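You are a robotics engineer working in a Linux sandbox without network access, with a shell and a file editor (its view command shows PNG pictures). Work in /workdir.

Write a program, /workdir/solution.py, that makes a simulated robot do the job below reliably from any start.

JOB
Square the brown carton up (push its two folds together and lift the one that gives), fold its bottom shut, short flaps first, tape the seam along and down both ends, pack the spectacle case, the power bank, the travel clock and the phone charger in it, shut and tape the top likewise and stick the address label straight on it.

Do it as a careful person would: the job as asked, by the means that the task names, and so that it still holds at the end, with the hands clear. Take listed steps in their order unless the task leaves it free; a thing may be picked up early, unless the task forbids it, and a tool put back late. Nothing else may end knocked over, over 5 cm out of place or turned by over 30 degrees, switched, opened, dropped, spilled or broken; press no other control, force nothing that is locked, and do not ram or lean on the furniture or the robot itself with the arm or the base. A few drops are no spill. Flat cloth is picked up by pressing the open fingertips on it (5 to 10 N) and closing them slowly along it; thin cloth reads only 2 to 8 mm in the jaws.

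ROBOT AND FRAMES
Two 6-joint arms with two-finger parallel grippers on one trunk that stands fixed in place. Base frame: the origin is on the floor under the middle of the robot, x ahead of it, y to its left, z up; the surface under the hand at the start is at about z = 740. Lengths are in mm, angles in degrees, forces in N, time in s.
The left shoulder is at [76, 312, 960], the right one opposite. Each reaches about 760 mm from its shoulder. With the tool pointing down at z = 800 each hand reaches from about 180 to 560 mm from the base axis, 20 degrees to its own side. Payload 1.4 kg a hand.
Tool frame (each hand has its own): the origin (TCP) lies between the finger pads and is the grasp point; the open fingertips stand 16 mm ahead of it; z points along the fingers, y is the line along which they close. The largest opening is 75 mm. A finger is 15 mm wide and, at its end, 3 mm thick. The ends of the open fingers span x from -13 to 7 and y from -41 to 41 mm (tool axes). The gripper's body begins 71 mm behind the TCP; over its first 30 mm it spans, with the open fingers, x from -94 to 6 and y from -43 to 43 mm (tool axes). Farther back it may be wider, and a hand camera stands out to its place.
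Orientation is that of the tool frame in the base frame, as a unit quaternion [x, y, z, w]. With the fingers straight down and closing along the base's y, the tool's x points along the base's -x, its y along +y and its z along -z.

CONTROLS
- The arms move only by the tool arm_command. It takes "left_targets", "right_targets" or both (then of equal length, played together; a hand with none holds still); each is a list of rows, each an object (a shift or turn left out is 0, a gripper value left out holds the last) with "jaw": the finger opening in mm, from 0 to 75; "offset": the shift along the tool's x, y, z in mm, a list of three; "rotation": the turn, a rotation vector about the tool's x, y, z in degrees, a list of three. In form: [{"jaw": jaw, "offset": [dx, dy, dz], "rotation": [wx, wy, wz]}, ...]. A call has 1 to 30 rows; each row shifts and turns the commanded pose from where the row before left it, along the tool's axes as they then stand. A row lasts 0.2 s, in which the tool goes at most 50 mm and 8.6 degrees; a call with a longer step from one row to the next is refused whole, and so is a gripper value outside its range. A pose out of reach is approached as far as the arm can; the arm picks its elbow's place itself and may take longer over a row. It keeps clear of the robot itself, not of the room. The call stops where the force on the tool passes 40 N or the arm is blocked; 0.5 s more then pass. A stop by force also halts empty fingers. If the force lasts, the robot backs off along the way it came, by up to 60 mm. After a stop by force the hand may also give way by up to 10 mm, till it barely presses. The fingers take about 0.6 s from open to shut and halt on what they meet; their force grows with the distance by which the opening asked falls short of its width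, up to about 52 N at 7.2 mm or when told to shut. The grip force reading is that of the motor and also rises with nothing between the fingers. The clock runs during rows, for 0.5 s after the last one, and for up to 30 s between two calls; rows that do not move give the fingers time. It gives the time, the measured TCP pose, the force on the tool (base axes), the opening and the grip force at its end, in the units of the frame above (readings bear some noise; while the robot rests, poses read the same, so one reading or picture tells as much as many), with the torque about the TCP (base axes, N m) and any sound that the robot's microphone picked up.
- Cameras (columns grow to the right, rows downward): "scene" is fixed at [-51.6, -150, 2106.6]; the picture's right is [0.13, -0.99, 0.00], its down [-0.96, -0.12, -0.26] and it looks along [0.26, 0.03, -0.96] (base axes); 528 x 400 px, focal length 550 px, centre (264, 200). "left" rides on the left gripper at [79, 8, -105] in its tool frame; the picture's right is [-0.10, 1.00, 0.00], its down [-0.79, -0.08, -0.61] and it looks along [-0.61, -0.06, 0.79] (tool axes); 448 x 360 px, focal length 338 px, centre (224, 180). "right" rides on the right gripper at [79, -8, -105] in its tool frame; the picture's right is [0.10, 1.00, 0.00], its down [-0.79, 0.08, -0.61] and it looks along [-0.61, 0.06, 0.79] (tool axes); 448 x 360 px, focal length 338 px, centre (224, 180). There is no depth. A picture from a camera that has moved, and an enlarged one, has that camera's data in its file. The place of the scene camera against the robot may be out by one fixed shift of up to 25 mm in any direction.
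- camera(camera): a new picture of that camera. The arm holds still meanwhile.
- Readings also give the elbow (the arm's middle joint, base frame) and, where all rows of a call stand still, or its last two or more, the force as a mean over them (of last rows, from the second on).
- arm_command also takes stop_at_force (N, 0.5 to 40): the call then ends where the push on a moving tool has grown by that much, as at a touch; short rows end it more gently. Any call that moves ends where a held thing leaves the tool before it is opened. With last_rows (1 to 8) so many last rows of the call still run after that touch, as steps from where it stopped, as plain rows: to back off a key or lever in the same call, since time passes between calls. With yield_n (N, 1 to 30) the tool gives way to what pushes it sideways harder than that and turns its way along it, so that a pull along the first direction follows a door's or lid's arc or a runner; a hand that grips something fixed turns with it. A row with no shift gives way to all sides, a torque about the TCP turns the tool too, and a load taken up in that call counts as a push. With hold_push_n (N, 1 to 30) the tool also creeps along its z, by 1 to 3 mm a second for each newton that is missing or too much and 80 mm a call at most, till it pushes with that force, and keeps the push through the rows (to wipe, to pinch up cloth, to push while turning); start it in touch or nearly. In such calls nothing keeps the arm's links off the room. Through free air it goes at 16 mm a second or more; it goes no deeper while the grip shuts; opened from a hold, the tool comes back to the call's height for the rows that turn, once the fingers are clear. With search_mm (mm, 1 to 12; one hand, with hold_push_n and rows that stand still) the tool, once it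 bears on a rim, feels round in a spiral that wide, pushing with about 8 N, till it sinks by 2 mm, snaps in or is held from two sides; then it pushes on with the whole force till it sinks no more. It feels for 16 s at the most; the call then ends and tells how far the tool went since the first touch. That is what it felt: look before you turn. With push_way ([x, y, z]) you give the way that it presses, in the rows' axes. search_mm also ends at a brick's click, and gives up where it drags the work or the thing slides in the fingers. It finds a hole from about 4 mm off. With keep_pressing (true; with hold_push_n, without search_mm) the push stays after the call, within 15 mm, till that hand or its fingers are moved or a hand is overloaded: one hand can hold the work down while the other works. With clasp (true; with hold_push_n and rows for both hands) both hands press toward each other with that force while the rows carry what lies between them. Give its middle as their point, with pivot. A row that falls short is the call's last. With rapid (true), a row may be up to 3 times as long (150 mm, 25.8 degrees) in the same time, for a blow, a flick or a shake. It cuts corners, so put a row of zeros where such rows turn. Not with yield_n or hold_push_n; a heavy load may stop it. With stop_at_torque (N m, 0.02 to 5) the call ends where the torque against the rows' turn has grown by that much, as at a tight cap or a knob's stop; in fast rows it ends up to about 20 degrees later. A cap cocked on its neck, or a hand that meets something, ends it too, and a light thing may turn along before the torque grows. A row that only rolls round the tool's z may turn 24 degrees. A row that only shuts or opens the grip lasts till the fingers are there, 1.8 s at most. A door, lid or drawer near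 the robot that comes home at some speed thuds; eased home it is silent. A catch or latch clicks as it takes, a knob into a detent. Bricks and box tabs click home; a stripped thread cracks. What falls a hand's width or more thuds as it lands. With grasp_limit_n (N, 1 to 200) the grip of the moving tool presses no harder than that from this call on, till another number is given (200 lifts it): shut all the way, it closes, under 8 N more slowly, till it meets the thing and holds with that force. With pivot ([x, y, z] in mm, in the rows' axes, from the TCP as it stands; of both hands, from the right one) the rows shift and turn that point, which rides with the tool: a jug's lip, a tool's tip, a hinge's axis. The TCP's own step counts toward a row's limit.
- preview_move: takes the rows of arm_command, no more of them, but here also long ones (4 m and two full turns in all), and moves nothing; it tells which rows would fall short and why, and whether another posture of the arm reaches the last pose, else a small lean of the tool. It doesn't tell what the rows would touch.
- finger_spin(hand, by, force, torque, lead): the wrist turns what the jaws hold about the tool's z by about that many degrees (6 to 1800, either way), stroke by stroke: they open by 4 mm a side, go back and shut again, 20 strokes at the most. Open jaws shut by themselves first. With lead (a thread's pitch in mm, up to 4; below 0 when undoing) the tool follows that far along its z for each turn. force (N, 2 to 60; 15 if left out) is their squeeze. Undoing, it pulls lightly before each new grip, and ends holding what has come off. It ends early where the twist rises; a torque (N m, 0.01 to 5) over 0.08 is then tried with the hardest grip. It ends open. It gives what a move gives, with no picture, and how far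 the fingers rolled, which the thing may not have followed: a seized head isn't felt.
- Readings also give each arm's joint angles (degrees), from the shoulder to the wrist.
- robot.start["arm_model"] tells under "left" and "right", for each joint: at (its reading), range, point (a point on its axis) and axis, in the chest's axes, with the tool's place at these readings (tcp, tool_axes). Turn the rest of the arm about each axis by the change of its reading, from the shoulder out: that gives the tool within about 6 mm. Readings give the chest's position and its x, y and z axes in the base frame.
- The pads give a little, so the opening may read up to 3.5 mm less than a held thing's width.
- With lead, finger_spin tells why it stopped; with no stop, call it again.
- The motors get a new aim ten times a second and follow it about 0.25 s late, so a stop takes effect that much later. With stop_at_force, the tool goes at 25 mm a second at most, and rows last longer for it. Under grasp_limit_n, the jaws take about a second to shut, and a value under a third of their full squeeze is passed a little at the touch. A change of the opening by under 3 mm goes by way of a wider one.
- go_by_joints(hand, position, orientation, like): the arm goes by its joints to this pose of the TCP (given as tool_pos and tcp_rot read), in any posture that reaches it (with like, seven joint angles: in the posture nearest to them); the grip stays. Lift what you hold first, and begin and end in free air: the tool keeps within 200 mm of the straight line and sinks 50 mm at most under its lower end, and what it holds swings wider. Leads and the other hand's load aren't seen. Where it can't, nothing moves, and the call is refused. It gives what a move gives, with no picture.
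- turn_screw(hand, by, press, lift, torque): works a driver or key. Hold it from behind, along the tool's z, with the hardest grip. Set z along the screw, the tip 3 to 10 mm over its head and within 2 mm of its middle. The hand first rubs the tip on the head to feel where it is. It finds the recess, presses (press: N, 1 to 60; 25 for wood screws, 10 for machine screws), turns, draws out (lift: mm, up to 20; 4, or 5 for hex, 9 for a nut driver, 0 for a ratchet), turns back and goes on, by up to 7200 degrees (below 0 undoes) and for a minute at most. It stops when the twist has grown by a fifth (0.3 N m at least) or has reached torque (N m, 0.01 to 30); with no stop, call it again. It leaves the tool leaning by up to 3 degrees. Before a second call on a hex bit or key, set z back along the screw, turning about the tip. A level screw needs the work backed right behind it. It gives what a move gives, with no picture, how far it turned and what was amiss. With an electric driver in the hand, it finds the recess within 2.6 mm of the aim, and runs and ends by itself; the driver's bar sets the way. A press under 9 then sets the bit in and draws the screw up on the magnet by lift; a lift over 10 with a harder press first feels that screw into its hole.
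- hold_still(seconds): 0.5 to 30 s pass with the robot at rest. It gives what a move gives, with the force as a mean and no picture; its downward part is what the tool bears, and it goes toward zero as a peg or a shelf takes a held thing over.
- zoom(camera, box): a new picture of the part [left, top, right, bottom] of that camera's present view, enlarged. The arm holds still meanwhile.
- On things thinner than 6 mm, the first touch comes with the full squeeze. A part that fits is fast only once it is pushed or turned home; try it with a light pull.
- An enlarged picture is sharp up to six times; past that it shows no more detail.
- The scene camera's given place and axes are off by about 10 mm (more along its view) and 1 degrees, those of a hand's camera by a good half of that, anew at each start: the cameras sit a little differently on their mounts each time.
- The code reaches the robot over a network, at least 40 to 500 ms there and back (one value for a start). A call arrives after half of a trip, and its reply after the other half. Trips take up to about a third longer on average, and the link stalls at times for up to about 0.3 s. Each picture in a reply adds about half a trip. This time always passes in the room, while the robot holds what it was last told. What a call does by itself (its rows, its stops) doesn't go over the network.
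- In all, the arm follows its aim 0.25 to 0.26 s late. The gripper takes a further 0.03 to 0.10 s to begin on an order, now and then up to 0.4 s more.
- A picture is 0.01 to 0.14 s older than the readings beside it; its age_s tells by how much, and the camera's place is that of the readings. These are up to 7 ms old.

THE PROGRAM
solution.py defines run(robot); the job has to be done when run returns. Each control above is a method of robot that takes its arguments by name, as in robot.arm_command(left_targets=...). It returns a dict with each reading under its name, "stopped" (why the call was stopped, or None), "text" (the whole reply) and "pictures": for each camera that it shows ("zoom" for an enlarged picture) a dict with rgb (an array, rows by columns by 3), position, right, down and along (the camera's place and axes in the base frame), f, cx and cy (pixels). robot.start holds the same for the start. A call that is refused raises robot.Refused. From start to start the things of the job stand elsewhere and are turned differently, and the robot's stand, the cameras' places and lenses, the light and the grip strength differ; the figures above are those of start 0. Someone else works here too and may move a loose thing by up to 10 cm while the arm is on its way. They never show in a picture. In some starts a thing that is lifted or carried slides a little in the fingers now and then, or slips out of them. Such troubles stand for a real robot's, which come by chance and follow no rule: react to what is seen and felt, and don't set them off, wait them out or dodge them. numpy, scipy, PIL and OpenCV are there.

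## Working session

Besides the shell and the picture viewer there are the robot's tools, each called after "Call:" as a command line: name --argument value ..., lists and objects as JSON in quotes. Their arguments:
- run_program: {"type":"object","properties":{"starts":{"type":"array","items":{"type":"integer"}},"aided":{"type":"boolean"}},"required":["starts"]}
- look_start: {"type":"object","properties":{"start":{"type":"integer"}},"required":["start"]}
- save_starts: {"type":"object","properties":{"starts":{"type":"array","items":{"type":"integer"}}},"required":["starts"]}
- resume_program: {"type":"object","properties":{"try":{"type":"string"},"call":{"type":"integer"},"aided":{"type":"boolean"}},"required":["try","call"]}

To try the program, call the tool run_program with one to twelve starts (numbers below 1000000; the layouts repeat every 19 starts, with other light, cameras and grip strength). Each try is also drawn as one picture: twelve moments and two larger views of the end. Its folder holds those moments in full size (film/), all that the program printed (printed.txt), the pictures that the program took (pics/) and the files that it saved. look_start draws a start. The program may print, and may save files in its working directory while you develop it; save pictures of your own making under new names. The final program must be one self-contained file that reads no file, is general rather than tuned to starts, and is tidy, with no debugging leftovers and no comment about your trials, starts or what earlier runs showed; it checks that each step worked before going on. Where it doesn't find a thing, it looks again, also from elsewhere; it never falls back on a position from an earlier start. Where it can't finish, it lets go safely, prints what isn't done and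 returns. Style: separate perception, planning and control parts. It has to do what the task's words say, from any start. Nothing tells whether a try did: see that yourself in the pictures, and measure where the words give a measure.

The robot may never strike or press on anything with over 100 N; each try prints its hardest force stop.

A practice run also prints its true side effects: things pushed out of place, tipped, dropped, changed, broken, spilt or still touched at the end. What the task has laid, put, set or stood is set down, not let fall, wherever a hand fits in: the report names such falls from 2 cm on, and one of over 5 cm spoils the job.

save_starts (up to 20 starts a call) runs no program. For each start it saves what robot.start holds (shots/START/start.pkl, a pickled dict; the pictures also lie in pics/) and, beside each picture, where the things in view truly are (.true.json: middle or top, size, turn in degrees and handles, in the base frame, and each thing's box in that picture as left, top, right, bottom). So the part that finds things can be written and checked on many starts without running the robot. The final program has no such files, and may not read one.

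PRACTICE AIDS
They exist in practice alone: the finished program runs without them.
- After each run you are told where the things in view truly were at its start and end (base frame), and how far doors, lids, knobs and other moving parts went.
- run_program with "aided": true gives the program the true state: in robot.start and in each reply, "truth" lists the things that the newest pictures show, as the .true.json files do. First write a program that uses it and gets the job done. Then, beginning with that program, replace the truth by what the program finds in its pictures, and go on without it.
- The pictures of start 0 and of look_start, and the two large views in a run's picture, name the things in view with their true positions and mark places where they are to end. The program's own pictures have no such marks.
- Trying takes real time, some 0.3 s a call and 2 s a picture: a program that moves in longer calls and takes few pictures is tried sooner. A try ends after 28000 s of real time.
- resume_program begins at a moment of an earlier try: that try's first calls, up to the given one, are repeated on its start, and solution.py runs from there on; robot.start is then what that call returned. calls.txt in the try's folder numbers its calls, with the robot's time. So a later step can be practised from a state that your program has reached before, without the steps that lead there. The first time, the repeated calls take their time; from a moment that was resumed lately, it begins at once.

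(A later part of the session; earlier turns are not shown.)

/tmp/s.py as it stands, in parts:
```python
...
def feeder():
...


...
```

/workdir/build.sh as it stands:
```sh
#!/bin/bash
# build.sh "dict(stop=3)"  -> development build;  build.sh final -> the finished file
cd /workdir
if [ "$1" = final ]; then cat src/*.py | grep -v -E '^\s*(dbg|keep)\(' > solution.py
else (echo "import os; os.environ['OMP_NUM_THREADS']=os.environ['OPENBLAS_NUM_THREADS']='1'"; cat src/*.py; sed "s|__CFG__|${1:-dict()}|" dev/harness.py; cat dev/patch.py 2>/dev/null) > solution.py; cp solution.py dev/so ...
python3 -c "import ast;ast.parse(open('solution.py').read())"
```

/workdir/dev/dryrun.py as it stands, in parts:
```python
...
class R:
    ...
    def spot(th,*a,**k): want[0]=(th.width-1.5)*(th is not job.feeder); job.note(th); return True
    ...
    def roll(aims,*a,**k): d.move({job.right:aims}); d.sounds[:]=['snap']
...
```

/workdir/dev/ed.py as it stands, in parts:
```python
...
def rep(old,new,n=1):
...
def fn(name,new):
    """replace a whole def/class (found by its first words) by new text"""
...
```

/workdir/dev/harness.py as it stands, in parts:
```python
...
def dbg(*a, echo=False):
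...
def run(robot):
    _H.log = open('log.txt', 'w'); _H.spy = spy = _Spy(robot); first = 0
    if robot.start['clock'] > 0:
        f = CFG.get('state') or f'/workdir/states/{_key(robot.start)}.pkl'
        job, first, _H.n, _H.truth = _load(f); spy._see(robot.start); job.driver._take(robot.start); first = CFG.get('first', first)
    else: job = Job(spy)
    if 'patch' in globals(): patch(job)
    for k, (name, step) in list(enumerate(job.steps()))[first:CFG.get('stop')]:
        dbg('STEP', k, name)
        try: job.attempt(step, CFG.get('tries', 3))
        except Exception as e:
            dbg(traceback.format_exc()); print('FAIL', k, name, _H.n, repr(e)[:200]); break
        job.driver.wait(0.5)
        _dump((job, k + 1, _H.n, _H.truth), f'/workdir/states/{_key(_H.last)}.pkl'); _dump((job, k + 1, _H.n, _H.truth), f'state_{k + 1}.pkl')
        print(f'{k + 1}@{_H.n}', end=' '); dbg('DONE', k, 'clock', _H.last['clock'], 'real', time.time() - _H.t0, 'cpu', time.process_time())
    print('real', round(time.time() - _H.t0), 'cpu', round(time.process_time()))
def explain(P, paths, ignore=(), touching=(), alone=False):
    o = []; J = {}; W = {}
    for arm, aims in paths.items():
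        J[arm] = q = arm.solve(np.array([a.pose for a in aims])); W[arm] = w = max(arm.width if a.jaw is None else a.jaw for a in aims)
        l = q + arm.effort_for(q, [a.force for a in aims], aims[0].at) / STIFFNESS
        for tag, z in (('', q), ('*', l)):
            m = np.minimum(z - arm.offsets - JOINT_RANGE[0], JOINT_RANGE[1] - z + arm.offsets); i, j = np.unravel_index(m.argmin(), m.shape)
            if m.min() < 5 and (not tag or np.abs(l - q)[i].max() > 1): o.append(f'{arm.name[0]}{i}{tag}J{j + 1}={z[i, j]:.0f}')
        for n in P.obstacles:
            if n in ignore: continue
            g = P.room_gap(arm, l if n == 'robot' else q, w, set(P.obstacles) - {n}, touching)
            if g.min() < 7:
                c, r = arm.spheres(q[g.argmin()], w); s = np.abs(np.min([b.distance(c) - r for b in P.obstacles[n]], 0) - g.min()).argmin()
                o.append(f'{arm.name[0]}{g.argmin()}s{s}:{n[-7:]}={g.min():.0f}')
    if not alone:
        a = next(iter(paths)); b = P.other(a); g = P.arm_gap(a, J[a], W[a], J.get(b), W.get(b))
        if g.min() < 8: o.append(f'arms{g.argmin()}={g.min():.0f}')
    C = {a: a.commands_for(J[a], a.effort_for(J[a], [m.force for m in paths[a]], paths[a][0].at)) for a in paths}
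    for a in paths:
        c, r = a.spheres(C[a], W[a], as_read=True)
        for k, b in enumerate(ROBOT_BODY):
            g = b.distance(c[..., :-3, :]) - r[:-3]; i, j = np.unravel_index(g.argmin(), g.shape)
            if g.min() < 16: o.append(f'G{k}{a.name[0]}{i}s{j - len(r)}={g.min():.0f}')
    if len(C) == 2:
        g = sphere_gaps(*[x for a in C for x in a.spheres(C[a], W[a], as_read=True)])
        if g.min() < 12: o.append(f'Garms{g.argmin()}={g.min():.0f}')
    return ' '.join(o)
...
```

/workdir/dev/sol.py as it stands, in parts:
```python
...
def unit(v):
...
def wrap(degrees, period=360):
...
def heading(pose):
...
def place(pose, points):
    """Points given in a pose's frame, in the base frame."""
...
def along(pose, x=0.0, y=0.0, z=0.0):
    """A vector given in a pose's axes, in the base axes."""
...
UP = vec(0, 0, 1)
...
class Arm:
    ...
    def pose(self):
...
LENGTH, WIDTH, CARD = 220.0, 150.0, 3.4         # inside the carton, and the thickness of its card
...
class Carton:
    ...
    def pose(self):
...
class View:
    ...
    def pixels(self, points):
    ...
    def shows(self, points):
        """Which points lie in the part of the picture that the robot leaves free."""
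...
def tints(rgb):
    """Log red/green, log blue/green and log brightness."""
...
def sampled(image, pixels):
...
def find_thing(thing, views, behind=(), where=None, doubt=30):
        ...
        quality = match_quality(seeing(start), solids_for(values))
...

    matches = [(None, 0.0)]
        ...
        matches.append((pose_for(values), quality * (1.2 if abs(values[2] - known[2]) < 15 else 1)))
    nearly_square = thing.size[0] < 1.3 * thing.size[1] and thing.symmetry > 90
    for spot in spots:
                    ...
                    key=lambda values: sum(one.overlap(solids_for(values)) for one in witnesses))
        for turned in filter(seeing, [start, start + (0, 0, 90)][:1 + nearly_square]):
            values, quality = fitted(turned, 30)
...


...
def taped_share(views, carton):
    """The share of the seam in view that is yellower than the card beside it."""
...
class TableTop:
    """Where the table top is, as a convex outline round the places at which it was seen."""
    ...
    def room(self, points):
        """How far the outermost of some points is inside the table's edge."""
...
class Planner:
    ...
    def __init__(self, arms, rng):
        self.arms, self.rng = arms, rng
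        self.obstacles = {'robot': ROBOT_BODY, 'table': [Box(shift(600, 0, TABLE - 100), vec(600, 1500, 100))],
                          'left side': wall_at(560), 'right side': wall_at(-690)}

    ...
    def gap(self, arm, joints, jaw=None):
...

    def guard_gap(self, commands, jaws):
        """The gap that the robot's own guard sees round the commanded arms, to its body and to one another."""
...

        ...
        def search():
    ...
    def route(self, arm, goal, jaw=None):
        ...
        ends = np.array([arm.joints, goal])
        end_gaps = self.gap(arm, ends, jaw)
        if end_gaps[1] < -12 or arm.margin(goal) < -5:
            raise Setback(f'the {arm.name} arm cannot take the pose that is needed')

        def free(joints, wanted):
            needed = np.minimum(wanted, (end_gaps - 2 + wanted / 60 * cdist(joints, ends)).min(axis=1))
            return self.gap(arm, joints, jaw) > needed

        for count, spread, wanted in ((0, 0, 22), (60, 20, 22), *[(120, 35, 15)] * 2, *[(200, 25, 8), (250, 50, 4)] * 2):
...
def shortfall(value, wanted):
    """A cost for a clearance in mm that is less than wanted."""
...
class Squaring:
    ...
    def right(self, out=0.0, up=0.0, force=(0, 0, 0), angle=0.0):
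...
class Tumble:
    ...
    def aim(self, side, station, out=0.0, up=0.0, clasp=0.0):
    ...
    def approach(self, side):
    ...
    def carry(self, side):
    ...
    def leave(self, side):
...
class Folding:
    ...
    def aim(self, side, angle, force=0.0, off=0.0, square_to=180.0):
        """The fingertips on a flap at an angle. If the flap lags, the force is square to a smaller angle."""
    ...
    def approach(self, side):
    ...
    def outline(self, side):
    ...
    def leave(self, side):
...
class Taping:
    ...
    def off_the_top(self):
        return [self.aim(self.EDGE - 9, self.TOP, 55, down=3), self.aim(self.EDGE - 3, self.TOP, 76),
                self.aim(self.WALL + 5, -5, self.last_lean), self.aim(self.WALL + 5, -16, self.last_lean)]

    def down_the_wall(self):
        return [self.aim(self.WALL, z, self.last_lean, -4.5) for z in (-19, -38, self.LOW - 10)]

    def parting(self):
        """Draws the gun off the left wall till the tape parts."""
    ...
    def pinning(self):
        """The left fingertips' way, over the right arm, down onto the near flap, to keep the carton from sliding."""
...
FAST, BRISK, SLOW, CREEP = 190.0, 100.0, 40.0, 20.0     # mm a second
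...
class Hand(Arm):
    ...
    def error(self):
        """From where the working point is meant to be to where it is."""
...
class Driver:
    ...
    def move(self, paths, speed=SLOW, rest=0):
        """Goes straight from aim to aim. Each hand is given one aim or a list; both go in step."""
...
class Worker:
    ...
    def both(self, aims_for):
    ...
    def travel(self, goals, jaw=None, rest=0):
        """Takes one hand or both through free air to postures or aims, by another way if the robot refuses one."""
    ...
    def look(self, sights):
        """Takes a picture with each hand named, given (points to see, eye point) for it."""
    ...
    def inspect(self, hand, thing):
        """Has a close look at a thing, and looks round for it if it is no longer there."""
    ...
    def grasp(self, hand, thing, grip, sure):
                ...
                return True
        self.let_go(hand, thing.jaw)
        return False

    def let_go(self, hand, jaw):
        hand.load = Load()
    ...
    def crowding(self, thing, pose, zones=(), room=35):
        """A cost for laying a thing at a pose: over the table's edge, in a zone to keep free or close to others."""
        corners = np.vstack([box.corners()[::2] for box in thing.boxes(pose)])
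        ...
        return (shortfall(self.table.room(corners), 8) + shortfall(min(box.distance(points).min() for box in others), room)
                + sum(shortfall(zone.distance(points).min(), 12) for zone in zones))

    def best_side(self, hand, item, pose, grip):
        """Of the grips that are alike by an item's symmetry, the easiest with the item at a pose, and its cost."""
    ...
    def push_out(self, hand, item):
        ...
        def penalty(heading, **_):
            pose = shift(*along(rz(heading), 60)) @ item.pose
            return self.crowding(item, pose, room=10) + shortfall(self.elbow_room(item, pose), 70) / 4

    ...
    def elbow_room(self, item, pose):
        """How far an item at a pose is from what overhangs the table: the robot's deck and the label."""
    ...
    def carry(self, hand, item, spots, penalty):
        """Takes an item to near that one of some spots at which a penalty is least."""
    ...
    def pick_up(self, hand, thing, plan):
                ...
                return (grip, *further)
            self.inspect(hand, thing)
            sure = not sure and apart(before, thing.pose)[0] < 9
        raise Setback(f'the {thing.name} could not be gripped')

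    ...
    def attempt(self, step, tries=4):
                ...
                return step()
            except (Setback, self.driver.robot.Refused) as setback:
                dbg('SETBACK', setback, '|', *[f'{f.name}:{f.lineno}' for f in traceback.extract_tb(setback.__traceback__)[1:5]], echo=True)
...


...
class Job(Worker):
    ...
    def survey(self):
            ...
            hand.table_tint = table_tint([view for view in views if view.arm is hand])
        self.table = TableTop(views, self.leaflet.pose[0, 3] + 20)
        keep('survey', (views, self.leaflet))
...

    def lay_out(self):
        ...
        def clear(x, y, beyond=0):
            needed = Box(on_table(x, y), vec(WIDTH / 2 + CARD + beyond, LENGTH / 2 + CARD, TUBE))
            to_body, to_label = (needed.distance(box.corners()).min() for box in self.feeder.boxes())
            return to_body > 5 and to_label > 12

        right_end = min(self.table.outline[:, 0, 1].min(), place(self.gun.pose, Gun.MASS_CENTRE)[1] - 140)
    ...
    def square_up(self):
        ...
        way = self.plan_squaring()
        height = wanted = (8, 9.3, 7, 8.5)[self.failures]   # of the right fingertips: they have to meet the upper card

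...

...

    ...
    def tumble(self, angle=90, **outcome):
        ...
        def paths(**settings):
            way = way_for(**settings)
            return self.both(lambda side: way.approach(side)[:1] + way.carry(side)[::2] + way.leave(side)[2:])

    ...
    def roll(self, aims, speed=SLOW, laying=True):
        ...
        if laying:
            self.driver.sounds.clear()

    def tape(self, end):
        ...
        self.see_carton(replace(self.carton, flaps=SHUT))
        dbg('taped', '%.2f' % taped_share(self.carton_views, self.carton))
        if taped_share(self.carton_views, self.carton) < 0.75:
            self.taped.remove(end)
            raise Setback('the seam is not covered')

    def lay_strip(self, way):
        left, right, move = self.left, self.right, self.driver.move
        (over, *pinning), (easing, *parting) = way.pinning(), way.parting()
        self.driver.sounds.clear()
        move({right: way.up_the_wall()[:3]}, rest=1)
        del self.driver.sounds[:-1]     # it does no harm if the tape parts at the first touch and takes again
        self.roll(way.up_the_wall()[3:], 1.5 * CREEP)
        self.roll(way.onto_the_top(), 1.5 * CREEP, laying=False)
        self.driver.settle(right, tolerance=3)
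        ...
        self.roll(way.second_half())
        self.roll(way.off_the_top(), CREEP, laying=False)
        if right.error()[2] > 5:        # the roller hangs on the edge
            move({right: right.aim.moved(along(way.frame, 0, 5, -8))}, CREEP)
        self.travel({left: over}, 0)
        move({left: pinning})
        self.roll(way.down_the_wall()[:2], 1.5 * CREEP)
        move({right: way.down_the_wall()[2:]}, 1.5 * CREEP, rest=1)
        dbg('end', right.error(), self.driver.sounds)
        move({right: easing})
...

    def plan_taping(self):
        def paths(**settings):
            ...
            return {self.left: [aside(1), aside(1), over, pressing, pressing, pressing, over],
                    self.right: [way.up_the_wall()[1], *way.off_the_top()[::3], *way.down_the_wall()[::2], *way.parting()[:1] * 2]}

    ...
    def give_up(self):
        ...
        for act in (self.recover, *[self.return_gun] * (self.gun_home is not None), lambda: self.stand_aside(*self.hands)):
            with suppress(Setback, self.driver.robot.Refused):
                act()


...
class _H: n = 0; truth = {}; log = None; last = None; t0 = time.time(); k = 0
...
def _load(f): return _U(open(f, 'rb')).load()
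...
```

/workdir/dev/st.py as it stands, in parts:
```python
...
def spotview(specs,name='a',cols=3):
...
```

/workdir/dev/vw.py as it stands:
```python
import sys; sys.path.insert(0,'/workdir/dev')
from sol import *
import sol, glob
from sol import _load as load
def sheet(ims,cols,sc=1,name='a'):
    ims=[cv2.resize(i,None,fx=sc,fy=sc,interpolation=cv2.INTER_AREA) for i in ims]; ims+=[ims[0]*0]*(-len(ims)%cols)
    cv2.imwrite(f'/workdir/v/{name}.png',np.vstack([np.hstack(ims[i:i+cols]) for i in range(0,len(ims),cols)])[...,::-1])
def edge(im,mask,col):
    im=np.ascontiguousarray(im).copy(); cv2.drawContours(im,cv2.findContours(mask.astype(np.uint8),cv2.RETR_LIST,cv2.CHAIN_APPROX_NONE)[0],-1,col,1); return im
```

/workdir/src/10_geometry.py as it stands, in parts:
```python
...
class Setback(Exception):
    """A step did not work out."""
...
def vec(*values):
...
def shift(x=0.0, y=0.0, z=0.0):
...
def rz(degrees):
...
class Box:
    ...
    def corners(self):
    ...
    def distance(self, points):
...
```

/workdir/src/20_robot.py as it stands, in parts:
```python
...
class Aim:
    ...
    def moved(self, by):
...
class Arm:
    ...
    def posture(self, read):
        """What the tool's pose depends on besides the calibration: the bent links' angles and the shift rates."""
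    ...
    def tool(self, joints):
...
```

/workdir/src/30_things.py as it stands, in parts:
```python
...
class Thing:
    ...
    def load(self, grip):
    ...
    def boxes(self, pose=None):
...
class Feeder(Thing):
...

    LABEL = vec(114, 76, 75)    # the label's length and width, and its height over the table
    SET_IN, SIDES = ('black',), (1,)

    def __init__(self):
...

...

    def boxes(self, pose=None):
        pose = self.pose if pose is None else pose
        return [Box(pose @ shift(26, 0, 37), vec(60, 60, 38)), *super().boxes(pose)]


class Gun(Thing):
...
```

View /workdir/v/a.png

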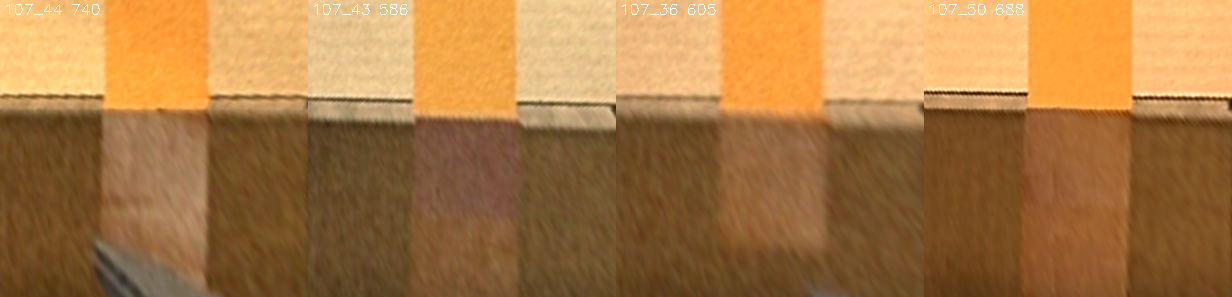

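```bash
cd /workdir && cp -r src dev/src_107 && python3 - <<'EOF'
import sys; sys.path.insert(0,'dev')
from ed import *
fn('taped_share', '''def taped_share(views, carton):
    """The share that differs from the card on both sides, of the seam or of its way down an end, whichever is least."""
    stretches = [(UP, [(y, 0) for y in np.linspace(-0.45, 0.45, 20) * LENGTH])]
    stretches += [((0, side, 0), [(side * (LENGTH / 2 + CARD), -z) for z in range(14, 34, 3)]) for side in (-1, 1)]
    across = np.add.outer((-50, 0, 50), np.linspace(-10, 10, 9)).ravel()
    shares = []
    for normal, places in stretches:
        points = place(carton.top, [[(x, y, z) for x in across] for y, z in places])
        seen, taped = np.zeros(len(points), bool), np.zeros(len(points), bool)
        for view in views:
            if unit(view.pose[:3, 3] - points[0, 0]) @ along(carton.top, *normal) > 0.2:
                bands = tints(sampled(cv2.blur(view.rgb, (3, 3)), view.pixels(points))).reshape(len(points), 3, -1, 3)
                contrast = norm(np.diff(np.median(bands, axis=2), axis=1), axis=-1).min(axis=1)
                shown = view.shows(points).all(axis=1)
                seen, taped = seen | shown, taped | shown & (contrast > 0.07)
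        shares.append(taped.sum() / max(seen.sum(), 3))
    return min(shares)
''')
EOF
./build.sh "dict()"; cat > /tmp/t1.py <<'EOF'
import glob,re,cv2
good=[];bad=[];none=[]
for d in sorted(glob.glob('runs/10[567]_*')):
    L=open(d+'/log.txt').read(); name=d[5:].replace('start','')
    fs=sorted(glob.glob(f'{d}/k_*carton.pkl')); num=lambda f:int(re.search(r'k_(\d+)',f)[1])
    def sh(f):
        (e,views,loose,c),t=sol._load(f); return '%s@%d:%.2f'%(name,num(f),sol.taped_share(views,sol.replace(c,flaps=sol.SHUT)))
    for n in re.findall(r'# (\d+) taped',L): good.append(sh(f'{d}/k_{int(n):04d}_carton.pkl'))
    for n in re.findall(r'# (\d+) SETBACK the (?:tape|roller)',L):
        bad+=[sh(f) for f in [f for f in fs if num(f)>int(n)][:1]]
print(len(good),[g for g in good if not g.endswith('1.00')]); print(bad)
EOF
dev/py < /tmp/t1.py
```

```text
40 ['106_18@564:0.33', '106_22@659:0.33', '107_36@314:0.00']
['105_2@573:0.00', '105_3@339:0.00', '105_3@387:0.00', '106_31@671:0.00', '107_38@316:0.14', '107_39@309:1.00', '107_44@325:0.00', '107_44@680:0.50', '107_49@288:0.00', '107_49@334:0.00', '107_50@293:0.00']
```

```bash
cd /workdir && dev/s 107 36 638 652 200; echo; dev/s 107 39 560 625 170 | grep "^#"
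```

```text
638 arm r[379,-140,866] w0 
639 arm r[381,-140,897] w0 
# 639 press {tilt=25.0 lean=-10.0} 0.0 
640 arm r[380,-100,898] w0 
641 arm r[379,-100,867] w0 
642 arm r[380,-99,899] w0 
# 642 pressed label 386,-129,845 y-179 t0 
643 hol 
# 643 DONE 19 clock 1538.7 real 2330.9 cpu 154.9
# 643 STEP 20 laying the tape gun back
644 arm r[349,-666,960] w75 
645 arm r[349,-666,960] w75 
# 646 spot tape gun 1.1 447,-663/24 err -5.9,4.7/-1.3
# 646 gun shift {tilt=-0.5 roll=-2.3 last_roll=-1.4} 0.1 pen0.0
647 arm r[388,-726,850] w75 
648 arm r[409,-745,853] w75 
649 arm r[400,-736,821] w75 !! stopped in row 4 (right hand): the force on the tool passed its limit at 40 N (the readings are from after the stop); the commanded pose is now the measured one
# 649 lead r 26/1 [ 1 -1 -3 5 1 0]
# 649 SETBACK stopped in row 4 (right hand): the force on the tool passed its limit at 40 N (the readings are from after the stop); the commanded pose is now the measured one | return_gun:2380 shift_g
650 arm l[274,383,1022] w10 r[395,-731,824] w75 
651 go_ l[272,382,1021] w10 
652 go_ r[393,-729,813] w75 

# 560 carton 0.84 428,-126/-5.8 c93.0 f[0 0 0 0] err [4.5 4.1 1.9] | 
# 560 seen 0.26
# 561 DONE 13 clock 1421.1 real 1969.9 cpu 145.7
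# 561 STEP 14 packing the phone charger
# 561 packing phone charger {yaw=1.5} 1.7 r0J6=114
# 562 shift plan phone charger [1.7 1.9]
# 565 spot phone charger 1.0 512,122/-53 err 12.5,-12.9/-0.1
# 570 grasp [-1. -0.8 1.5]
# 571 spot phone charger 0.6 525,104/38 err 25.3,-30.7/-89.0
# 577 spot phone charger 0.9 509,121/-143 err 8.6,-13.9/-89.8
# 577 shift plan phone charger [4. 4.1 0.2 0. ]
# 587 spot phone charger 0.8 513,128/-140 err 15.2,-9.0/-88.1
# 587 shift plan phone charger [2.2 2.2 0.3 0. ]
# 590 spot phone charger 0.8 513,128/-142 err 14.7,-8.6/90.0
# 599 spot phone charger 0.8 510,129/-142 err 12.2,-9.3/-89.7
# 599 shift plan phone charger [3.8 3.8 0.2 0. ]
# 606 grasp [-1.1 -0.3 2.7]
# 613 spot phone charger 0.8 516,121/-142 err 13.0,-9.1/-89.8
# 613 SETBACK the phone charger could not be gripped | <lambda>:2671 pack:2544 pick_up:2049 plan:2540
# 618 carton 0.88 429,-126/-6.2 c90.1 f[0 0 0 0] err [ 5.1 -0.1 1.9] | 
# 618 packing phone charger {yaw=1.6} 2.0 r0J6=114
# 619 shift plan phone charger [3.4 3.4 0.2 0. ]
# 622 spot phone charger 0.8 517,122/-142 err 14.2,-8.0/-89.9
```

```bash
cd /workdir && dev/s 107 39 622 640 170 ; grep " cal \| spot " runs/107_start39/log.txt | head -8 | cut -c1-110; grep " cal " runs/107_*/log.txt | cut -d' ' -f1,4,5 | tr '\n' ' '; dev/py <<'EOF'
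job,_,n,t=sol._load('runs/107_start36/state_20.pkl')
print(job.table.outline.min(0), job.planner.obstacles['right side'][0].pose[1,3]+200, job.gun_home[:3,3], sol.heading(job.gun_home), job.gun.pose[:3,3])
for k,v in t.items():
    if 'centre' in v and 'flap' not in k and 'wall' not in k[-5:]: print(k,v['centre'],v['size'],v['yaw'])
spotview([('107_start39',565),('107_start39',571),('107_start39',577)])
EOF
sed -n 648,650p runs/107_start36/calls.txt; grep -n "^64[789] " runs/107_start36/log.txt | sed -E 's/ bbf.*(!!|$)//' | cut -c1-250; ls runs/107_start36/pics | tail -12
```

```text
# 622 spot phone charger 0.8 517,122/-142 err 14.2,-8.0/-89.9
623 arm l[511,124,801] w62 
624 arm l[510,123,795] w62 
625 arm l[508,122,797] w62 
626 arm l[513,126,798] w62 
627 arm l[514,127,772] w62 
628 arm l[515,128,777] w62 
629 arm l[517,129,778] w62 
630 arm l[514,130,842] w62 
631 arm l[476,162,918] w75 
632 arm l[476,163,919] w75 
# 633 spot phone charger 0.8 516,121/-142 err 14.0,-10.0/-89.8
# 633 shift plan phone charger [3.4 3.4 0.3 0. ]
634 arm l[509,121,833] w75 
635 arm l[511,121,802] w62 
636 arm l[507,122,794] w62 
637 arm l[510,121,802] w62 
638 arm l[511,120,798] w62 
639 arm l[509,120,772] w62 
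640 arm l[510,120,776] w62 
# 50 cal 5187 0.30 [ 645.5 -301.6  882.5] [167.4 240.    2. ] [-9.4  0.   3.5] {name=carton leaflet centre=[66
# 79 spot tape gun 0.9 482,-640/3 err 3.5,3.5/-1.8
# 79 spot spectacle case 0.8 402,138/-74 err 4.4,-3.2/0.6
# 79 spot power bank 0.8 328,4/-19 err 5.4,-3.2/-0.1
# 79 spot travel clock 0.7 469,-34/-10 err 6.4,4.0/-1.2
# 79 spot address label 0.6 616,23/-1 err 6.1,2.5/-0.7
# 79 spot phone charger 0.8 509,127/-55 err 8.7,-8.0/-1.6
# 84 spot power bank 1.0 334,2/-19 err 11.2,-5.1/0.1
runs/107_start35/log.txt:# 3146 0.38 runs/107_start36/log.txt:# 3182 0.38 runs/107_start38/log.txt:# 2667 0.28 runs/107_start39/log.txt:# 5187 0.30 runs/107_start42/log.txt:# 6114 0.28 runs/107_start43/log.txt:# 4211 0.40 runs/107_start44/log.txt:# 6572 0.24 runs/107_start45/log.txt:# 3671 0.29 runs/107_start47/log.txt:# 2698 0.30 runs/107_start49/log.txt:# 2658 0.27 runs/107_start50/log.txt:# 6815 0.33 runs/107_start51/log.txt:# 4043 0.32 [[ 260. -830.]] -835.0 [ 631.5 -599.9  740. ] 22.002724998091 [ 599.4 -649.7  740. ]
spectacle case [463.0, -135.0, 764.0] [52.0, 135.0, 34.0] 1.0
power bank [397.0, -182.0, 759.0] [52.0, 92.0, 23.0] 1.0
travel clock [395.0, -100.0, 760.0] [54.0, 54.0, 26.0] 91.0
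phone charger [396.0, -152.0, 784.0] [42.0, 64.0, 28.0] -179.0
address label [386.0, -129.0, 845.0] [76.0, 114.0, 0.0] -179.0
label feeder [576.0, 38.0, 777.0] [120.0, 118.0, 75.0] -80.0
brown carton [491.0, -135.0, 792.0] [220.0, 101.0, 4.0] -89.0
carton leaflet [662.0, -267.0, 883.0] [420.0, 145.0, 287.0] -90.0
red tape gun [453.0, -668.0, 769.0] [307.0, 125.0, 58.0] 25.0
648 1554.8 s arm_command
649 1556.2 s arm_command
650 1557.2 s arm_command
818:647 arm r[388,-726,850] w75
819:648 arm r[409,-745,853] w75
820:649 arm r[400,-736,821] w75
717_right.json
717_right.png
720_right.json
720_right.png
729_right.json
729_right.png
740_right.json
740_right.png
745_left.json
745_left.png
746_right.json
746_right.png
```

View /workdir/v/a.png

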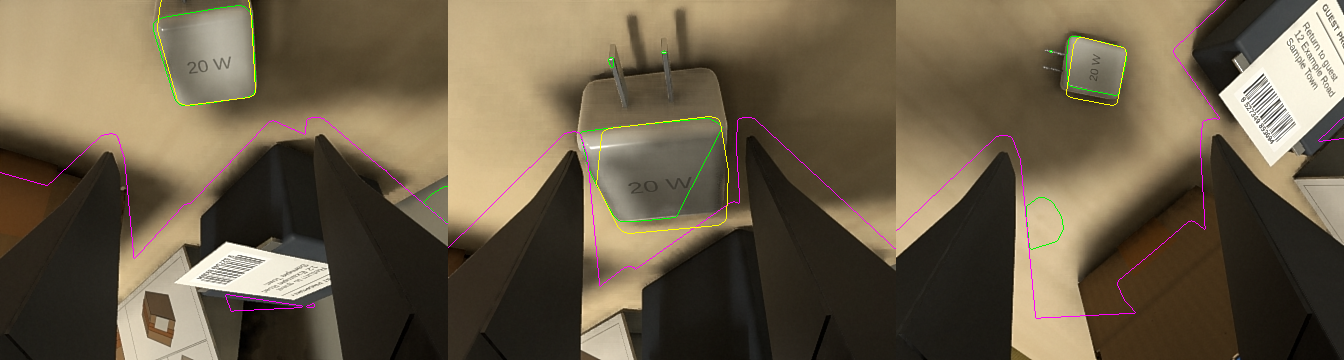

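```bash
cd /workdir && sed -n '/^def shortfall/,/^def /p' src/10_geometry.py; sed -n '/^class Thing/,/^def goods/p' src/30_things.py; python3 - <<'EOF'
import sys; sys.path.insert(0,'dev')
from ed import *
# the label's glue: a padded obstacle
rep('''        return [Box(pose @ shift(26, 0, 37), vec(60, 60, 38)), *super().boxes(pose)]
''','''        return [Box(pose @ shift(26, 0, 37), vec(60, 60, 38)),
                Box(pose @ shift(z=self.LABEL[2]), self.LABEL * (0.5, 0.5, 0) + self.BERTH)]
''')
rep('''    SET_IN, SIDES = ('black',), (1,)
''','''    BERTH = 8.0                 # further room to leave round the label, which sticks to what brushes it
    SET_IN, SIDES = ('black',), (1,)
''')
rep('''            to_body, to_label = (needed.distance(box.corners()).min() for box in self.feeder.boxes())
            return to_body > 5 and to_label > 12
''','''            return all(needed.distance(box.corners()).min() > 5 for box in self.feeder.boxes())
''')
rep('way.approach(side)[:1] + way.carry(side)[::2] + way.leave(side)[2:]','way.approach(side)[:2] + way.carry(side)[::2] + way.leave(side)[1:]')
rep('shortfall(self.elbow_room(item, pose), 70)','shortfall(self.elbow_room(item, pose), 65)')
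rep("thing.size[0] < 1.3 * thing.size[1] and thing.symmetry > 90","thing.size[0] < 1.6 * thing.size[1] and thing.symmetry > 90")
# loads stay over the table
rep('''        self.arms, self.rng = arms, rng
''','''        self.arms, self.rng = arms, rng
        self.table = None
''')
rep('''    def guard_gap(self''','''    def over_table(self, arm, joints):
        """How far inside the table's edge a load would land if it slipped out of the hand, for each posture."""
        if arm.load.thing is None:
            return np.full(len(joints), np.inf)
        return np.array([self.table.room([point]) for point in arm.tool(joints)[:, :3, 3]])

    def guard_gap(self''')
rep('''        end_gaps = self.gap(arm, ends, jaw)
''','''        end_gaps, inside = self.gap(arm, ends, jaw), self.over_table(arm, ends).min()
''')
rep('''            return self.gap(arm, joints, jaw) > needed
''','''            return (self.gap(arm, joints, jaw) > needed) & (self.over_table(arm, joints) > min(inside, 70) - 120 / wanted)
''')
rep('self.table = TableTop(views','self.table = self.planner.table = TableTop(views')
rep('''                + sum(shortfall(zone.distance(points).min(), 12) for zone in zones))
''','''                + sum(shortfall(zone.distance(points).min(), 12) for zone in zones)
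                + max(70 - self.table.room([pose[:, 3]]), 0) / 15)
''')
rep("A cost for laying a thing at a pose: over the table's edge,","A cost for laying a thing at a pose: near the table's edge,")
# tape
rep('''        dbg('taped', '%.2f' % taped_share(self.carton_views, self.carton))
        if taped_share(self.carton_views, self.carton) < 0.75:
            self.taped.remove(end)
            raise Setback('the seam is not covered')
''','''        if not self.looks_taped():
            self.taped.remove(end)
            raise Setback('the tape does not cover the seam and both ends')

    def looks_taped(self):
        dbg('taped', '%.2f' % taped_share(self.carton_views, self.carton))
        if taped_share(self.carton_views, self.carton) > 0.8:
            return True
        top = self.carton.top
        views = self.look(self.both(lambda side: (place(top, [(x, side * LENGTH / 2, -30) for x in (-70, 0, 70)]),
                                                  place(top, (-70, 310 * side, 260)))))
        dbg('taped again', '%.2f' % taped_share(self.carton_views + views, self.carton))
        return taped_share(self.carton_views + views, self.carton) > 0.8
''')
rep('''        self.roll(way.off_the_top(), CREEP, laying=False)
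        if right.error()[2] > 5:        # the roller hangs on the edge
            move({right: right.aim.moved(along(way.frame, 0, 5, -8))}, CREEP)
''','''        way.frame = shift(z=0.7 * right.error()[2]) @ way.frame     # to the level of the top as the roller feels it
        move({right: way.off_the_top()}, CREEP, rest=1)
        dbg('edge', right.error())
        if right.error()[2] > 8:        # the roller hangs on the edge
            move({right: right.aim.moved(along(way.frame, 0, 8, 0))}, CREEP, rest=1)
        self.roll(way.off_the_top()[-1:], CREEP, laying=False)
''')
rep('''        (over, *pinning), (easing, *parting) = way.pinning(), way.parting()
        self.driver.sounds.clear()
''','''        self.driver.sounds.clear()
''')
rep('''        self.travel({left: over}, 0)
        move({left: pinning})
        self.roll(way.down_the_wall()[:2], 1.5 * CREEP)
        move({right: way.down_the_wall()[2:]}, 1.5 * CREEP, rest=1)
''','''        (over, *pinning), (easing, *parting) = way.pinning(), way.parting()
        self.travel({left: over}, 0)
        move({left: pinning})
        self.roll(way.down_the_wall()[:-1], 1.5 * CREEP)
        move({right: way.down_the_wall()[-1]}, 1.5 * CREEP, rest=1)
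''')
rep("self.aim(self.WALL + 5, -5, self.last_lean), self.aim(self.WALL + 5, -16, self.last_lean)]","self.aim(self.WALL + 5, -5, self.last_lean), self.aim(self.WALL + 3, -15, self.last_lean)]")
rep("return [self.aim(self.WALL, z, self.last_lean, -4.5) for z in (-19, -38, self.LOW - 10)]",
    "return [self.aim(self.WALL, z, self.last_lean, -push)\n                for z, push in ((-16, 5.5), (-20, 5), (-38, 4.5), (self.LOW - 10, 4.5))]")
rep("*way.down_the_wall()[::2]","*way.down_the_wall()[::3]")
# grips
rep('''        self.let_go(hand, thing.jaw)
        return False
''','''        self.let_go(hand, thing.jaw)
        thing.pose = aim.pose @ inv(grip)
        return False
''')
rep('''            self.inspect(hand, thing)
            sure = not sure and''','''            if sure and thing.size[0] < 1.3 * thing.size[1]:
                thing.pose = thing.pose @ rz(90)    # its length may have been taken for its width
            self.inspect(hand, thing)
            sure = not sure and''')
rep("tries=4","tries=6")
rep("(8, 9.3, 7, 8.5)[self.failures]  ","(8, 9.3, 7, 8.5)[self.failures % 4]")
rep("except (Setback, self.driver.robot.Refused) as setback:","except Exception as setback:    # also a refused call, or a picture that makes no sense")
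rep("with suppress(Setback, self.driver.robot.Refused):\n                act()","with suppress(Exception):\n                act()")
EOF
sed -i "s/            if n in ignore: continue/            if n in ignore or not P.obstacles[n]: continue/; s/CFG.get('tries', 3)/CFG.get('tries', 6)/" dev/harness.py; ./build.sh "dict()"; sed -n '/^class Load/,/^class A/p' src/20_robot.py; cat dev/dryrun.py | head -70
```

```text
class Thing:
    """A rigid thing on the table. Its frame is on the table top, with x along its length."""

    WEIGHT, MASS_CENTRE = 1.0, (0, 0, 0)
    SET_IN = ()         # the colours that must be seen round it
    SIDES = (1, -1)     # of the arms that may take it

    def __init__(self, name, colours, parts, symmetry=180):
        self.name, self.colours, self.parts, self.symmetry = name, colours, parts, symmetry
        self.pose = None
        self.low, self.high = np.vstack(parts).min(axis=0), np.vstack(parts).max(axis=0)
        self.size = self.high - self.low
        self.width = self.size[1]                   # where it is gripped
        self.jaw = min(self.width + 20, OPEN)       # the opening for that

    def spheres(self):
        radius = self.size[2] / 2
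        x, y = self.size[:2] / 2 - radius
        return np.array([(a, b, radius, radius) for a in np.linspace(-x, x, int(x / 15) + 2) for b in (-y, y)])

    def load(self, grip):
        spheres = self.spheres()
        return Load(np.column_stack([place(inv(grip), spheres[:, :3]), spheres[:, 3]]), self.WEIGHT,
                    tuple(place(inv(grip), self.MASS_CENTRE)), self, grip)

    def solids(self, pose=None):
        return [place(self.pose if pose is None else pose, part) for part in self.parts]

    def boxes(self, pose=None):
        return [Box((self.pose if pose is None else pose) @ shift(*(part.min(axis=0) + part.max(axis=0)) / 2),
                    np.ptp(part, axis=0) / 2) for part in self.parts]


def on_table(x, y, yaw=0.0):
    return shift(x, y, TABLE) @ rz(yaw)


def goods():
class Load:
    """What a hand carries, in the tool frame."""
    spheres: np.ndarray = field(default_factory=lambda: np.zeros((0, 4)))
    weight: float = 0.0
    centre: tuple = (0, 0, 0)
    thing: object = None
    grip: np.ndarray = None     # the tool's pose in the thing's frame

    def __bool__(self):
        return len(self.spheres) > 0


@dataclass
class Aim:
# dryrun.py [-v] layouts : kinematic run with perfect perception
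import sys; sys.path.insert(0,'/workdir/dev')
from vw import *
V='-v' in sys.argv
def truth(st):
    T={}
    for f in glob.glob(f'/workdir/shots/{st}/pics/*.true.json')+glob.glob(f'/workdir/shots/{st}/*.true.json'):
        d=json.load(open(f))
        for t in (d if isinstance(d,list) else d['things']): T[t['name']]=t
    return T
class R:
    Refused=KeyError
def dry(st):
    T=truth(st); r=R(); r.start=pickle.load(open(f'/workdir/shots/{st}/start.pkl','rb')); job=Job(r); d=job.driver; P=job.planner; out=[]; cur=['']
    def note(*a): out.append(f'{cur[0]}:'+' '.join(map(sol._f,a)))
    def dbg(*a,**k):
        if len(a)>2 and isinstance(a[-2],dict) and (V or a[-1]>4): note(*a)
        if a[0]=='shift plan' and (V or a[2].min()>4): note(*a)
    sol.dbg=dbg; sol.keep=lambda *a:0
    worst={}
    def play(tracks,rest=0):
        for aims in zip(*tracks.values()):
            for h,a in zip(tracks,aims):
                h.command=h.command_for(a); h.read=h.goal-sag(h.side,h.goal,h.effort)
                if a.jaw is not None: h.width=h.jaw=a.jaw
            for h in tracks:
                o=P.other(h); q=h.goal+h.effort/STIFFNESS
                for k,v in (('lim',min(h.margin(q),h.margin(h.goal))),('arm',min(P.arm_gap(h,q,None,o.goal+o.effort/STIFFNESS),P.arm_gap(h,h.goal))),('body',P.room_gap(h,q,None,set(P.obstacles)-{'robot'}))):
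                    if v<0: worst[cur[0],h.name[0],k]=min(worst.get((cur[0],h.name[0],k),0),v)
    d.play=play; d.get_in_step=lambda h:0; d.wait=lambda s:0; d.views=lambda h,**k:[None]; d.settle=lambda *a,**k:0
    def grip(h,o): h.width=o or want[0]; h.aim=replace(h.aim,jaw=None); want[0]=0; return h.width
    d.grip=grip; want=[0]
    def spot(th,*a,**k): want[0]=(th.width-1.5)*(th is not job.feeder); job.note(th); return True
    job.spot=spot
    def roll(aims,*a,**k): d.move({job.right:aims}); d.sounds[:]=['snap']
    job.roll=roll
    sol.find_carton=lambda e,*a,**k:(e,1); sol.taped_share=sol.seen_share=lambda *a:1; sol.find_thing=lambda t,*a,**k:(t.pose,1)
    if 'patch_dry' in globals(): patch_dry(job)
    c=T['brown carton inside']; yaw=c['yaw']+90; F=on_table(*c['top'][:2],yaw)@shift(45,0); job.note(Carton(*place(F,(0,-75,0))[:2],yaw))
    for th in job.items+[job.feeder]:
        t=T.get(th.name) or dict(centre=(230,330),yaw=0); th.pose=on_table(*t['centre'][:2],t['yaw']+90); job.note(th)
    t=T.get('red tape gun'); job.gun.pose=(on_table(*t['centre'][:2],t['yaw']) if t else F@shift(38,-398)@rz(5))@shift(141.5,-51); job.note(job.gun); job.gun_home=job.gun.pose
    l=T['carton leaflet']['centre'] if 'carton leaflet' in T else (F[0,3]+230,F[1,3]-65); job.leaflet=Box(facing((l[0]-18,l[1],883),(-cos(21),0,sin(21)),(0,0,1)),vec(168,235,2))
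    job.table=TableTop.__new__(TableTop); job.table.outline=np.array([[(x,y)] for x,y in ((l[0]-400,l[1]-540),(l[0],l[1]-540),(l[0],l[1]+580),(l[0]-400,l[1]+580))],np.float32)
    P.obstacles['leaflet']=[job.leaflet]; P.obstacles['unseen back']=[Box(shift(job.leaflet.pose[0,3]+210,0,1000),vec(100,1500,900))]
    job.lay_out(); t0=time.process_time()
    for k,(name,step) in list(enumerate(job.steps()))[2:int(os.environ.get('STOP',99))]:
        if str(k) in os.environ.get('SKIP','').split(','):
            if k in (8,18): job.note(replace(job.carton,flaps=(90,)*4))
            continue
        cur[0]=k
        try: step(); os.environ.get('REC') and job.recover()
        except Setback as e:
            note('FAIL',e,[f.name for f in traceback.extract_tb(e.__traceback__)][1:],traceback.extract_tb(e.__traceback__)[1].lineno); break
    print(f'== {st} flat {F[0,3]:.0f},{F[1,3]:.0f}/{yaw:.0f} st {job.station[0]:.0f},{job.station[1]:.0f} feeder {job.feeder.pose[0,3]:.0f},{job.feeder.pose[1,3]:.0f}/{heading(job.feeder.pose):.0f} cpu {time.process_time()-t0:.0f}',' '.join(f'{a}{b}-{c}{v:.0f}' for (a,b,c),v in worst.items()))
    for o in out: print('   ',o[:230])
    sys.stdout.flush()
if os.path.exists('/workdir/dev/drypatch.py'): exec(open('/workdir/dev/drypatch.py').read())
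for st in [a for a in sys.argv[1:] if a[0]!='-']: dry(int(st))
```

```bash
cd /workdir && python3 - <<'EOF'
import sys; sys.path.insert(0,'dev')
from ed import *
rep("[start, start + (0, 0, 90)][:1 + nearly_square]","[start, vec(*spot, wrap(start[2] + 90, thing.symmetry))][:1 + nearly_square]")
EOF
./build.sh "dict()"; sed -i 's/    job.lay_out(); t0/    P.table=job.table; job.lay_out(); t0/' dev/dryrun.py
(timeout 560 python3 dev/dryrun.py 9 15 7 13 12 > /tmp/d1.txt 2>&1 &) ; cat > /tmp/t2.py <<'EOF'
import glob,re
for d in sorted(glob.glob('runs/107_*')):
    o=[]
    for n in re.findall(r'# (\d+) spot address',open(d+'/log.txt').read())[:2]:
        n=int(n)
        job=sol._load(d+'/state_2.pkl')[0]
        if os.path.exists(f'{d}/k_{n:04d}_survey.pkl'):
            (views,_),t=sol._load(f'{d}/k_{n:04d}_survey.pkl'); job.feeder.pose=None; job.items[3].pose=None; near=None
        else:
            (th,views,behind,pose),t=sol._load(f'{d}/k_{n:04d}_spot.pkl'); job.feeder.pose=last; near=200
            for it in job.items: it.pose=None
        sol._H.truth=t; out=[]; sol.dbg=lambda *a,**k: out.append(' '.join(map(sol._f,a[2:]))); sol.keep=lambda *a:0
        job.spot(job.feeder,views,near); last=job.feeder.pose; o+=out
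    print(d[-2:],' | '.join(o),flush=True)
EOF
dev/py < /tmp/t2.py
```

```text
35 0.8 507,69/0 err -2.9,-0.5/0.2 | 0.7 507,69/0 err -3.0,-1.0/0.5
36 0.8 544,34/10 err -6.1,1.4/0.0 | 0.8 545,35/10 err -4.5,2.1/-0.1
38 0.8 522,96/-7 err -7.6,2.1/-0.6 | 0.8 523,94/-6 err -7.2,0.4/-0.2
39 0.6 616,23/-1 err 6.1,2.5/-0.7 | 0.7 613,17/0 err 3.4,-2.6/0.2
42 0.6 582,69/4 err -7.1,2.3/0.4 | 0.8 585,69/4 err -4.5,1.8/0.5
43 0.7 598,151/10 err -8.4,0.7/0.7 | 0.8 601,151/10 err -5.5,0.6/0.8
44 0.8 607,118/-0 err -2.8,-2.4/-0.2 | 0.6 607,118/0 err -3.0,-1.6/0.4
45 0.7 507,72/-1 err -3.5,1.5/-0.9 | 0.8 506,71/-0 err -3.9,0.6/-0.3
47 0.8 508,121/-0 err -1.7,1.5/-0.1 | 0.0 none
49 0.7 509,136/-32 err -0.9,-0.5/-0.2 | 0.7 510,137/-32 err -0.3,0.1/0.0
50 0.6 647,55/-17 err -13.0,-14.7/-16.9 | 0.7 656,61/-0 err -3.5,-9.3/-0.4
51 0.6 590,121/-71 err -18.0,-8.5/-89.6
```

```bash
cd /workdir && grep "spot address" runs/107_start51/log.txt | cut -c1-100; sed -n '/^class Silhouette/,/^def find_thing/p' src/45_finding.py; sed -n '/^def spotview/,/^def /p' dev/st.py
```

```text
# 81 spot address label 0.6 605,135/20 err -2.6,4.7/0.7
class Silhouette:
    """The part of a view that has certain colours, with points along its edge, their normals and which are sharp."""

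    COARSE = 4

    def __init__(self, view, colours, behind=()):
        self.view = view
        self.hidden = view.hidden | grown(view.covered(behind), 4)
        mask = view.coloured(colours) & ~self.hidden
        if colours[0] in TINGED:
            mask = patches_with(mask | view.coloured(TINGED[colours[0]]) & ~self.hidden, mask)
        mask = ~grown(~grown(~grown(~mask, 1), 3), 2)
        self.mask = mask if 'card' in colours else filled(mask)
        votes = (2.0 * self.mask - 1) * ~self.hidden
        self.votes = cv2.resize(votes, None, fx=1 / self.COARSE, fy=1 / self.COARSE, interpolation=cv2.INTER_AREA)
        self.points, self.normals, self.sharp = self._edge(grown(mask, 2) & ~grown(self.hidden, 4))

    def _edge(self, usable):
        usable[:4] = usable[-4:] = usable[:, :4] = usable[:, -4:] = False
        rows, columns = np.nonzero(self.mask & grown(~self.mask, 1) & usable)
        rows, columns = rows[(rows + columns // 2) % 2 == 0], columns[(rows + columns // 2) % 2 == 0]
        slopes = np.gradient(blurred(self.mask, 2.5))
        normals = -unit(np.column_stack([slopes[1][rows, columns], slopes[0][rows, columns]]))
        points, sharp = np.column_stack([columns, rows]).astype(float), np.zeros(len(rows), bool)
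        if len(points):
            steps = np.arange(-3.5, 4, 0.5)
            across = sampled(self.view.rgb.astype(np.float32), points[:, None] + steps[:, None] * normals[:, None])
            change = norm(across[:, 2:] - across[:, :-2], axis=2) ** 4 + 1e-6
            points += normals * (change @ steps[1:-1] / change.sum(axis=1))[:, None]
            sharp = np.abs(np.log((across[:, :4].mean(axis=1) + 4) / (across[:, -4:].mean(axis=1) + 4))).max(axis=1) > 0.09
        return points, normals, sharp

    def blobs(self, height, area):
        """Where, at a height, the patches lie that are not much smaller or larger than an area."""
        _, _, stats, centres = cv2.connectedComponentsWithStats(self.mask.astype(np.uint8))
        places = self.view.at_height(centres[1:], height)
        sizes = stats[1:, cv2.CC_STAT_AREA] * (self.view.local(places)[:, 2] / self.view.focal) ** 2
        return places[(sizes > 0.25 * area) & (sizes < 2.5 * area), :2]

    def overlap(self, solids):
        """The area of the solids' picture that has the colours, less that which has not."""
        canvas = np.zeros(self.votes.shape, np.uint8)
        for corners in solids:
            pixels = (self.view.pixels(corners) + 0.5) / self.COARSE - 0.5
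            cv2.fillConvexPoly(canvas, cv2.convexHull(np.round(16 * pixels).astype(np.int32)), 1, shift=4)
        return self.votes[canvas > 0].sum()

    def offsets(self, solids):
        """How far each edge point lies outside the solids' outline in mm, and whether it faces the same way."""
        offsets, alike = np.full(len(self.points), np.inf), np.zeros(len(self.points), bool)
        for corners in solids:
            pixels = self.view.pixels(corners)
            hull = pixels[cv2.convexHull(pixels.astype(np.float32), returnPoints=False)[:, 0]]
            normals = unit((np.roll(hull, -1, axis=0) - hull) @ [[0, -1], [1, 0]])
            outside = self.points @ normals.T - (hull * normals).sum(axis=1)
            own = outside.max(axis=1)
            alike = np.where(own < offsets, (normals[outside.argmax(axis=1)] * self.normals).sum(axis=1) > 0.8, alike)
            offsets = np.minimum(offsets, own)
        return offsets * norm(self.view.local(solids[0].mean(axis=0))) / self.view.focal, alike

    def support(self, solids):
        """Counts of the pixels on the solids' outline: those near an edge of the silhouette, and all in view."""
        inside = self.view.covered(solids)
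        outline = inside & grown(~inside, 1) & ~grown(self.hidden, 6)
        return (outline & grown(self.mask, 4) & grown(~self.mask, 4)).sum(), outline.sum()

    def tally(self, solids, mask=None):
        """Counts of pixels: coloured and all within the solids' picture, then the same in a band round it."""
        inside = self.view.covered(solids)
        band = grown(inside, 9) & ~grown(inside, 2)
        return [(part & ~self.hidden & kind).sum() for part in (inside, band)
                for kind in (self.mask if mask is None else mask, True)]


def outline_quality(silhouettes, solids):
    """The share of the solids' outline in view along which the silhouettes have an edge."""
    supported, length = np.sum([silhouette.support(solids) for silhouette in silhouettes], axis=0)
    return supported / (length + 30)


def match_quality(silhouettes, solids):
    """1 where the solids just cover coloured patches with sharp edges, 0 or less where they have nothing to do with them."""
    coloured, inside, spilt, band = np.sum([silhouette.tally(solids) for silhouette in silhouettes], axis=0)
    sharp = np.concatenate([one.sharp[np.abs(one.offsets(solids)[0]) < 6] for one in silhouettes])
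    return (coloured / (inside + 100) - spilt / (band + 20)) * min(sharp.sum() / (0.6 * len(sharp) + 5), 1)


def fit_outline(silhouettes, solids_for, start, spread, scales=(8, 5, 3, 2, 1.5, 1.5)):
    """The values, near a start, for which the outline of the solids lies on the silhouettes' edges."""
    def residuals(values):
        solids = solids_for(values)
        offsets, alike = map(np.concatenate, zip(*[silhouette.offsets(solids) for silhouette in silhouettes]))
        return offsets, 0.1 * alike
    return robust_fit(residuals, vec(*start), vec(*spread), scales)


def setting_quality(silhouettes, solids, colours):
    """1 where a good part of what lies round the solids has certain colours."""
    _, _, coloured, band = np.sum([one.tally(solids, one.view.coloured(colours)) for one in silhouettes], axis=0)
    return min(coloured / (0.2 * band + 1), 1)


def find_thing(thing, views, behind=(), where=None, doubt=30):
def spotview(specs,name='a',cols=3):
    ims=[]
    for run,k in specs:
        (thing,views,behind,pose),truth=sol._load(f'/workdir/runs/{run}/k_{k:04d}_spot.pkl')
        for v in views[:1]:
            s=Silhouette(v,thing.colours,behind)
            im=v.rgb.copy()
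            im[s.mask & grown(~s.mask,1)]=(0,255,0)
            im[s.hidden & grown(~s.hidden,1)]=(255,0,255)
            if pose is not None:
                c=v.covered(thing.solids(pose)); im[c & grown(~c,1)]=(255,255,0)
            ims.append(im)
    while len(ims)%cols: ims.append(ims[0]*0)
    cv2.imwrite(f'/workdir/v/{name}.png',np.vstack([np.hstack(ims[i:i+cols]) for i in range(0,len(ims),cols)])[...,::-1])
def cartonview(run,k,name='a',states=None):
```

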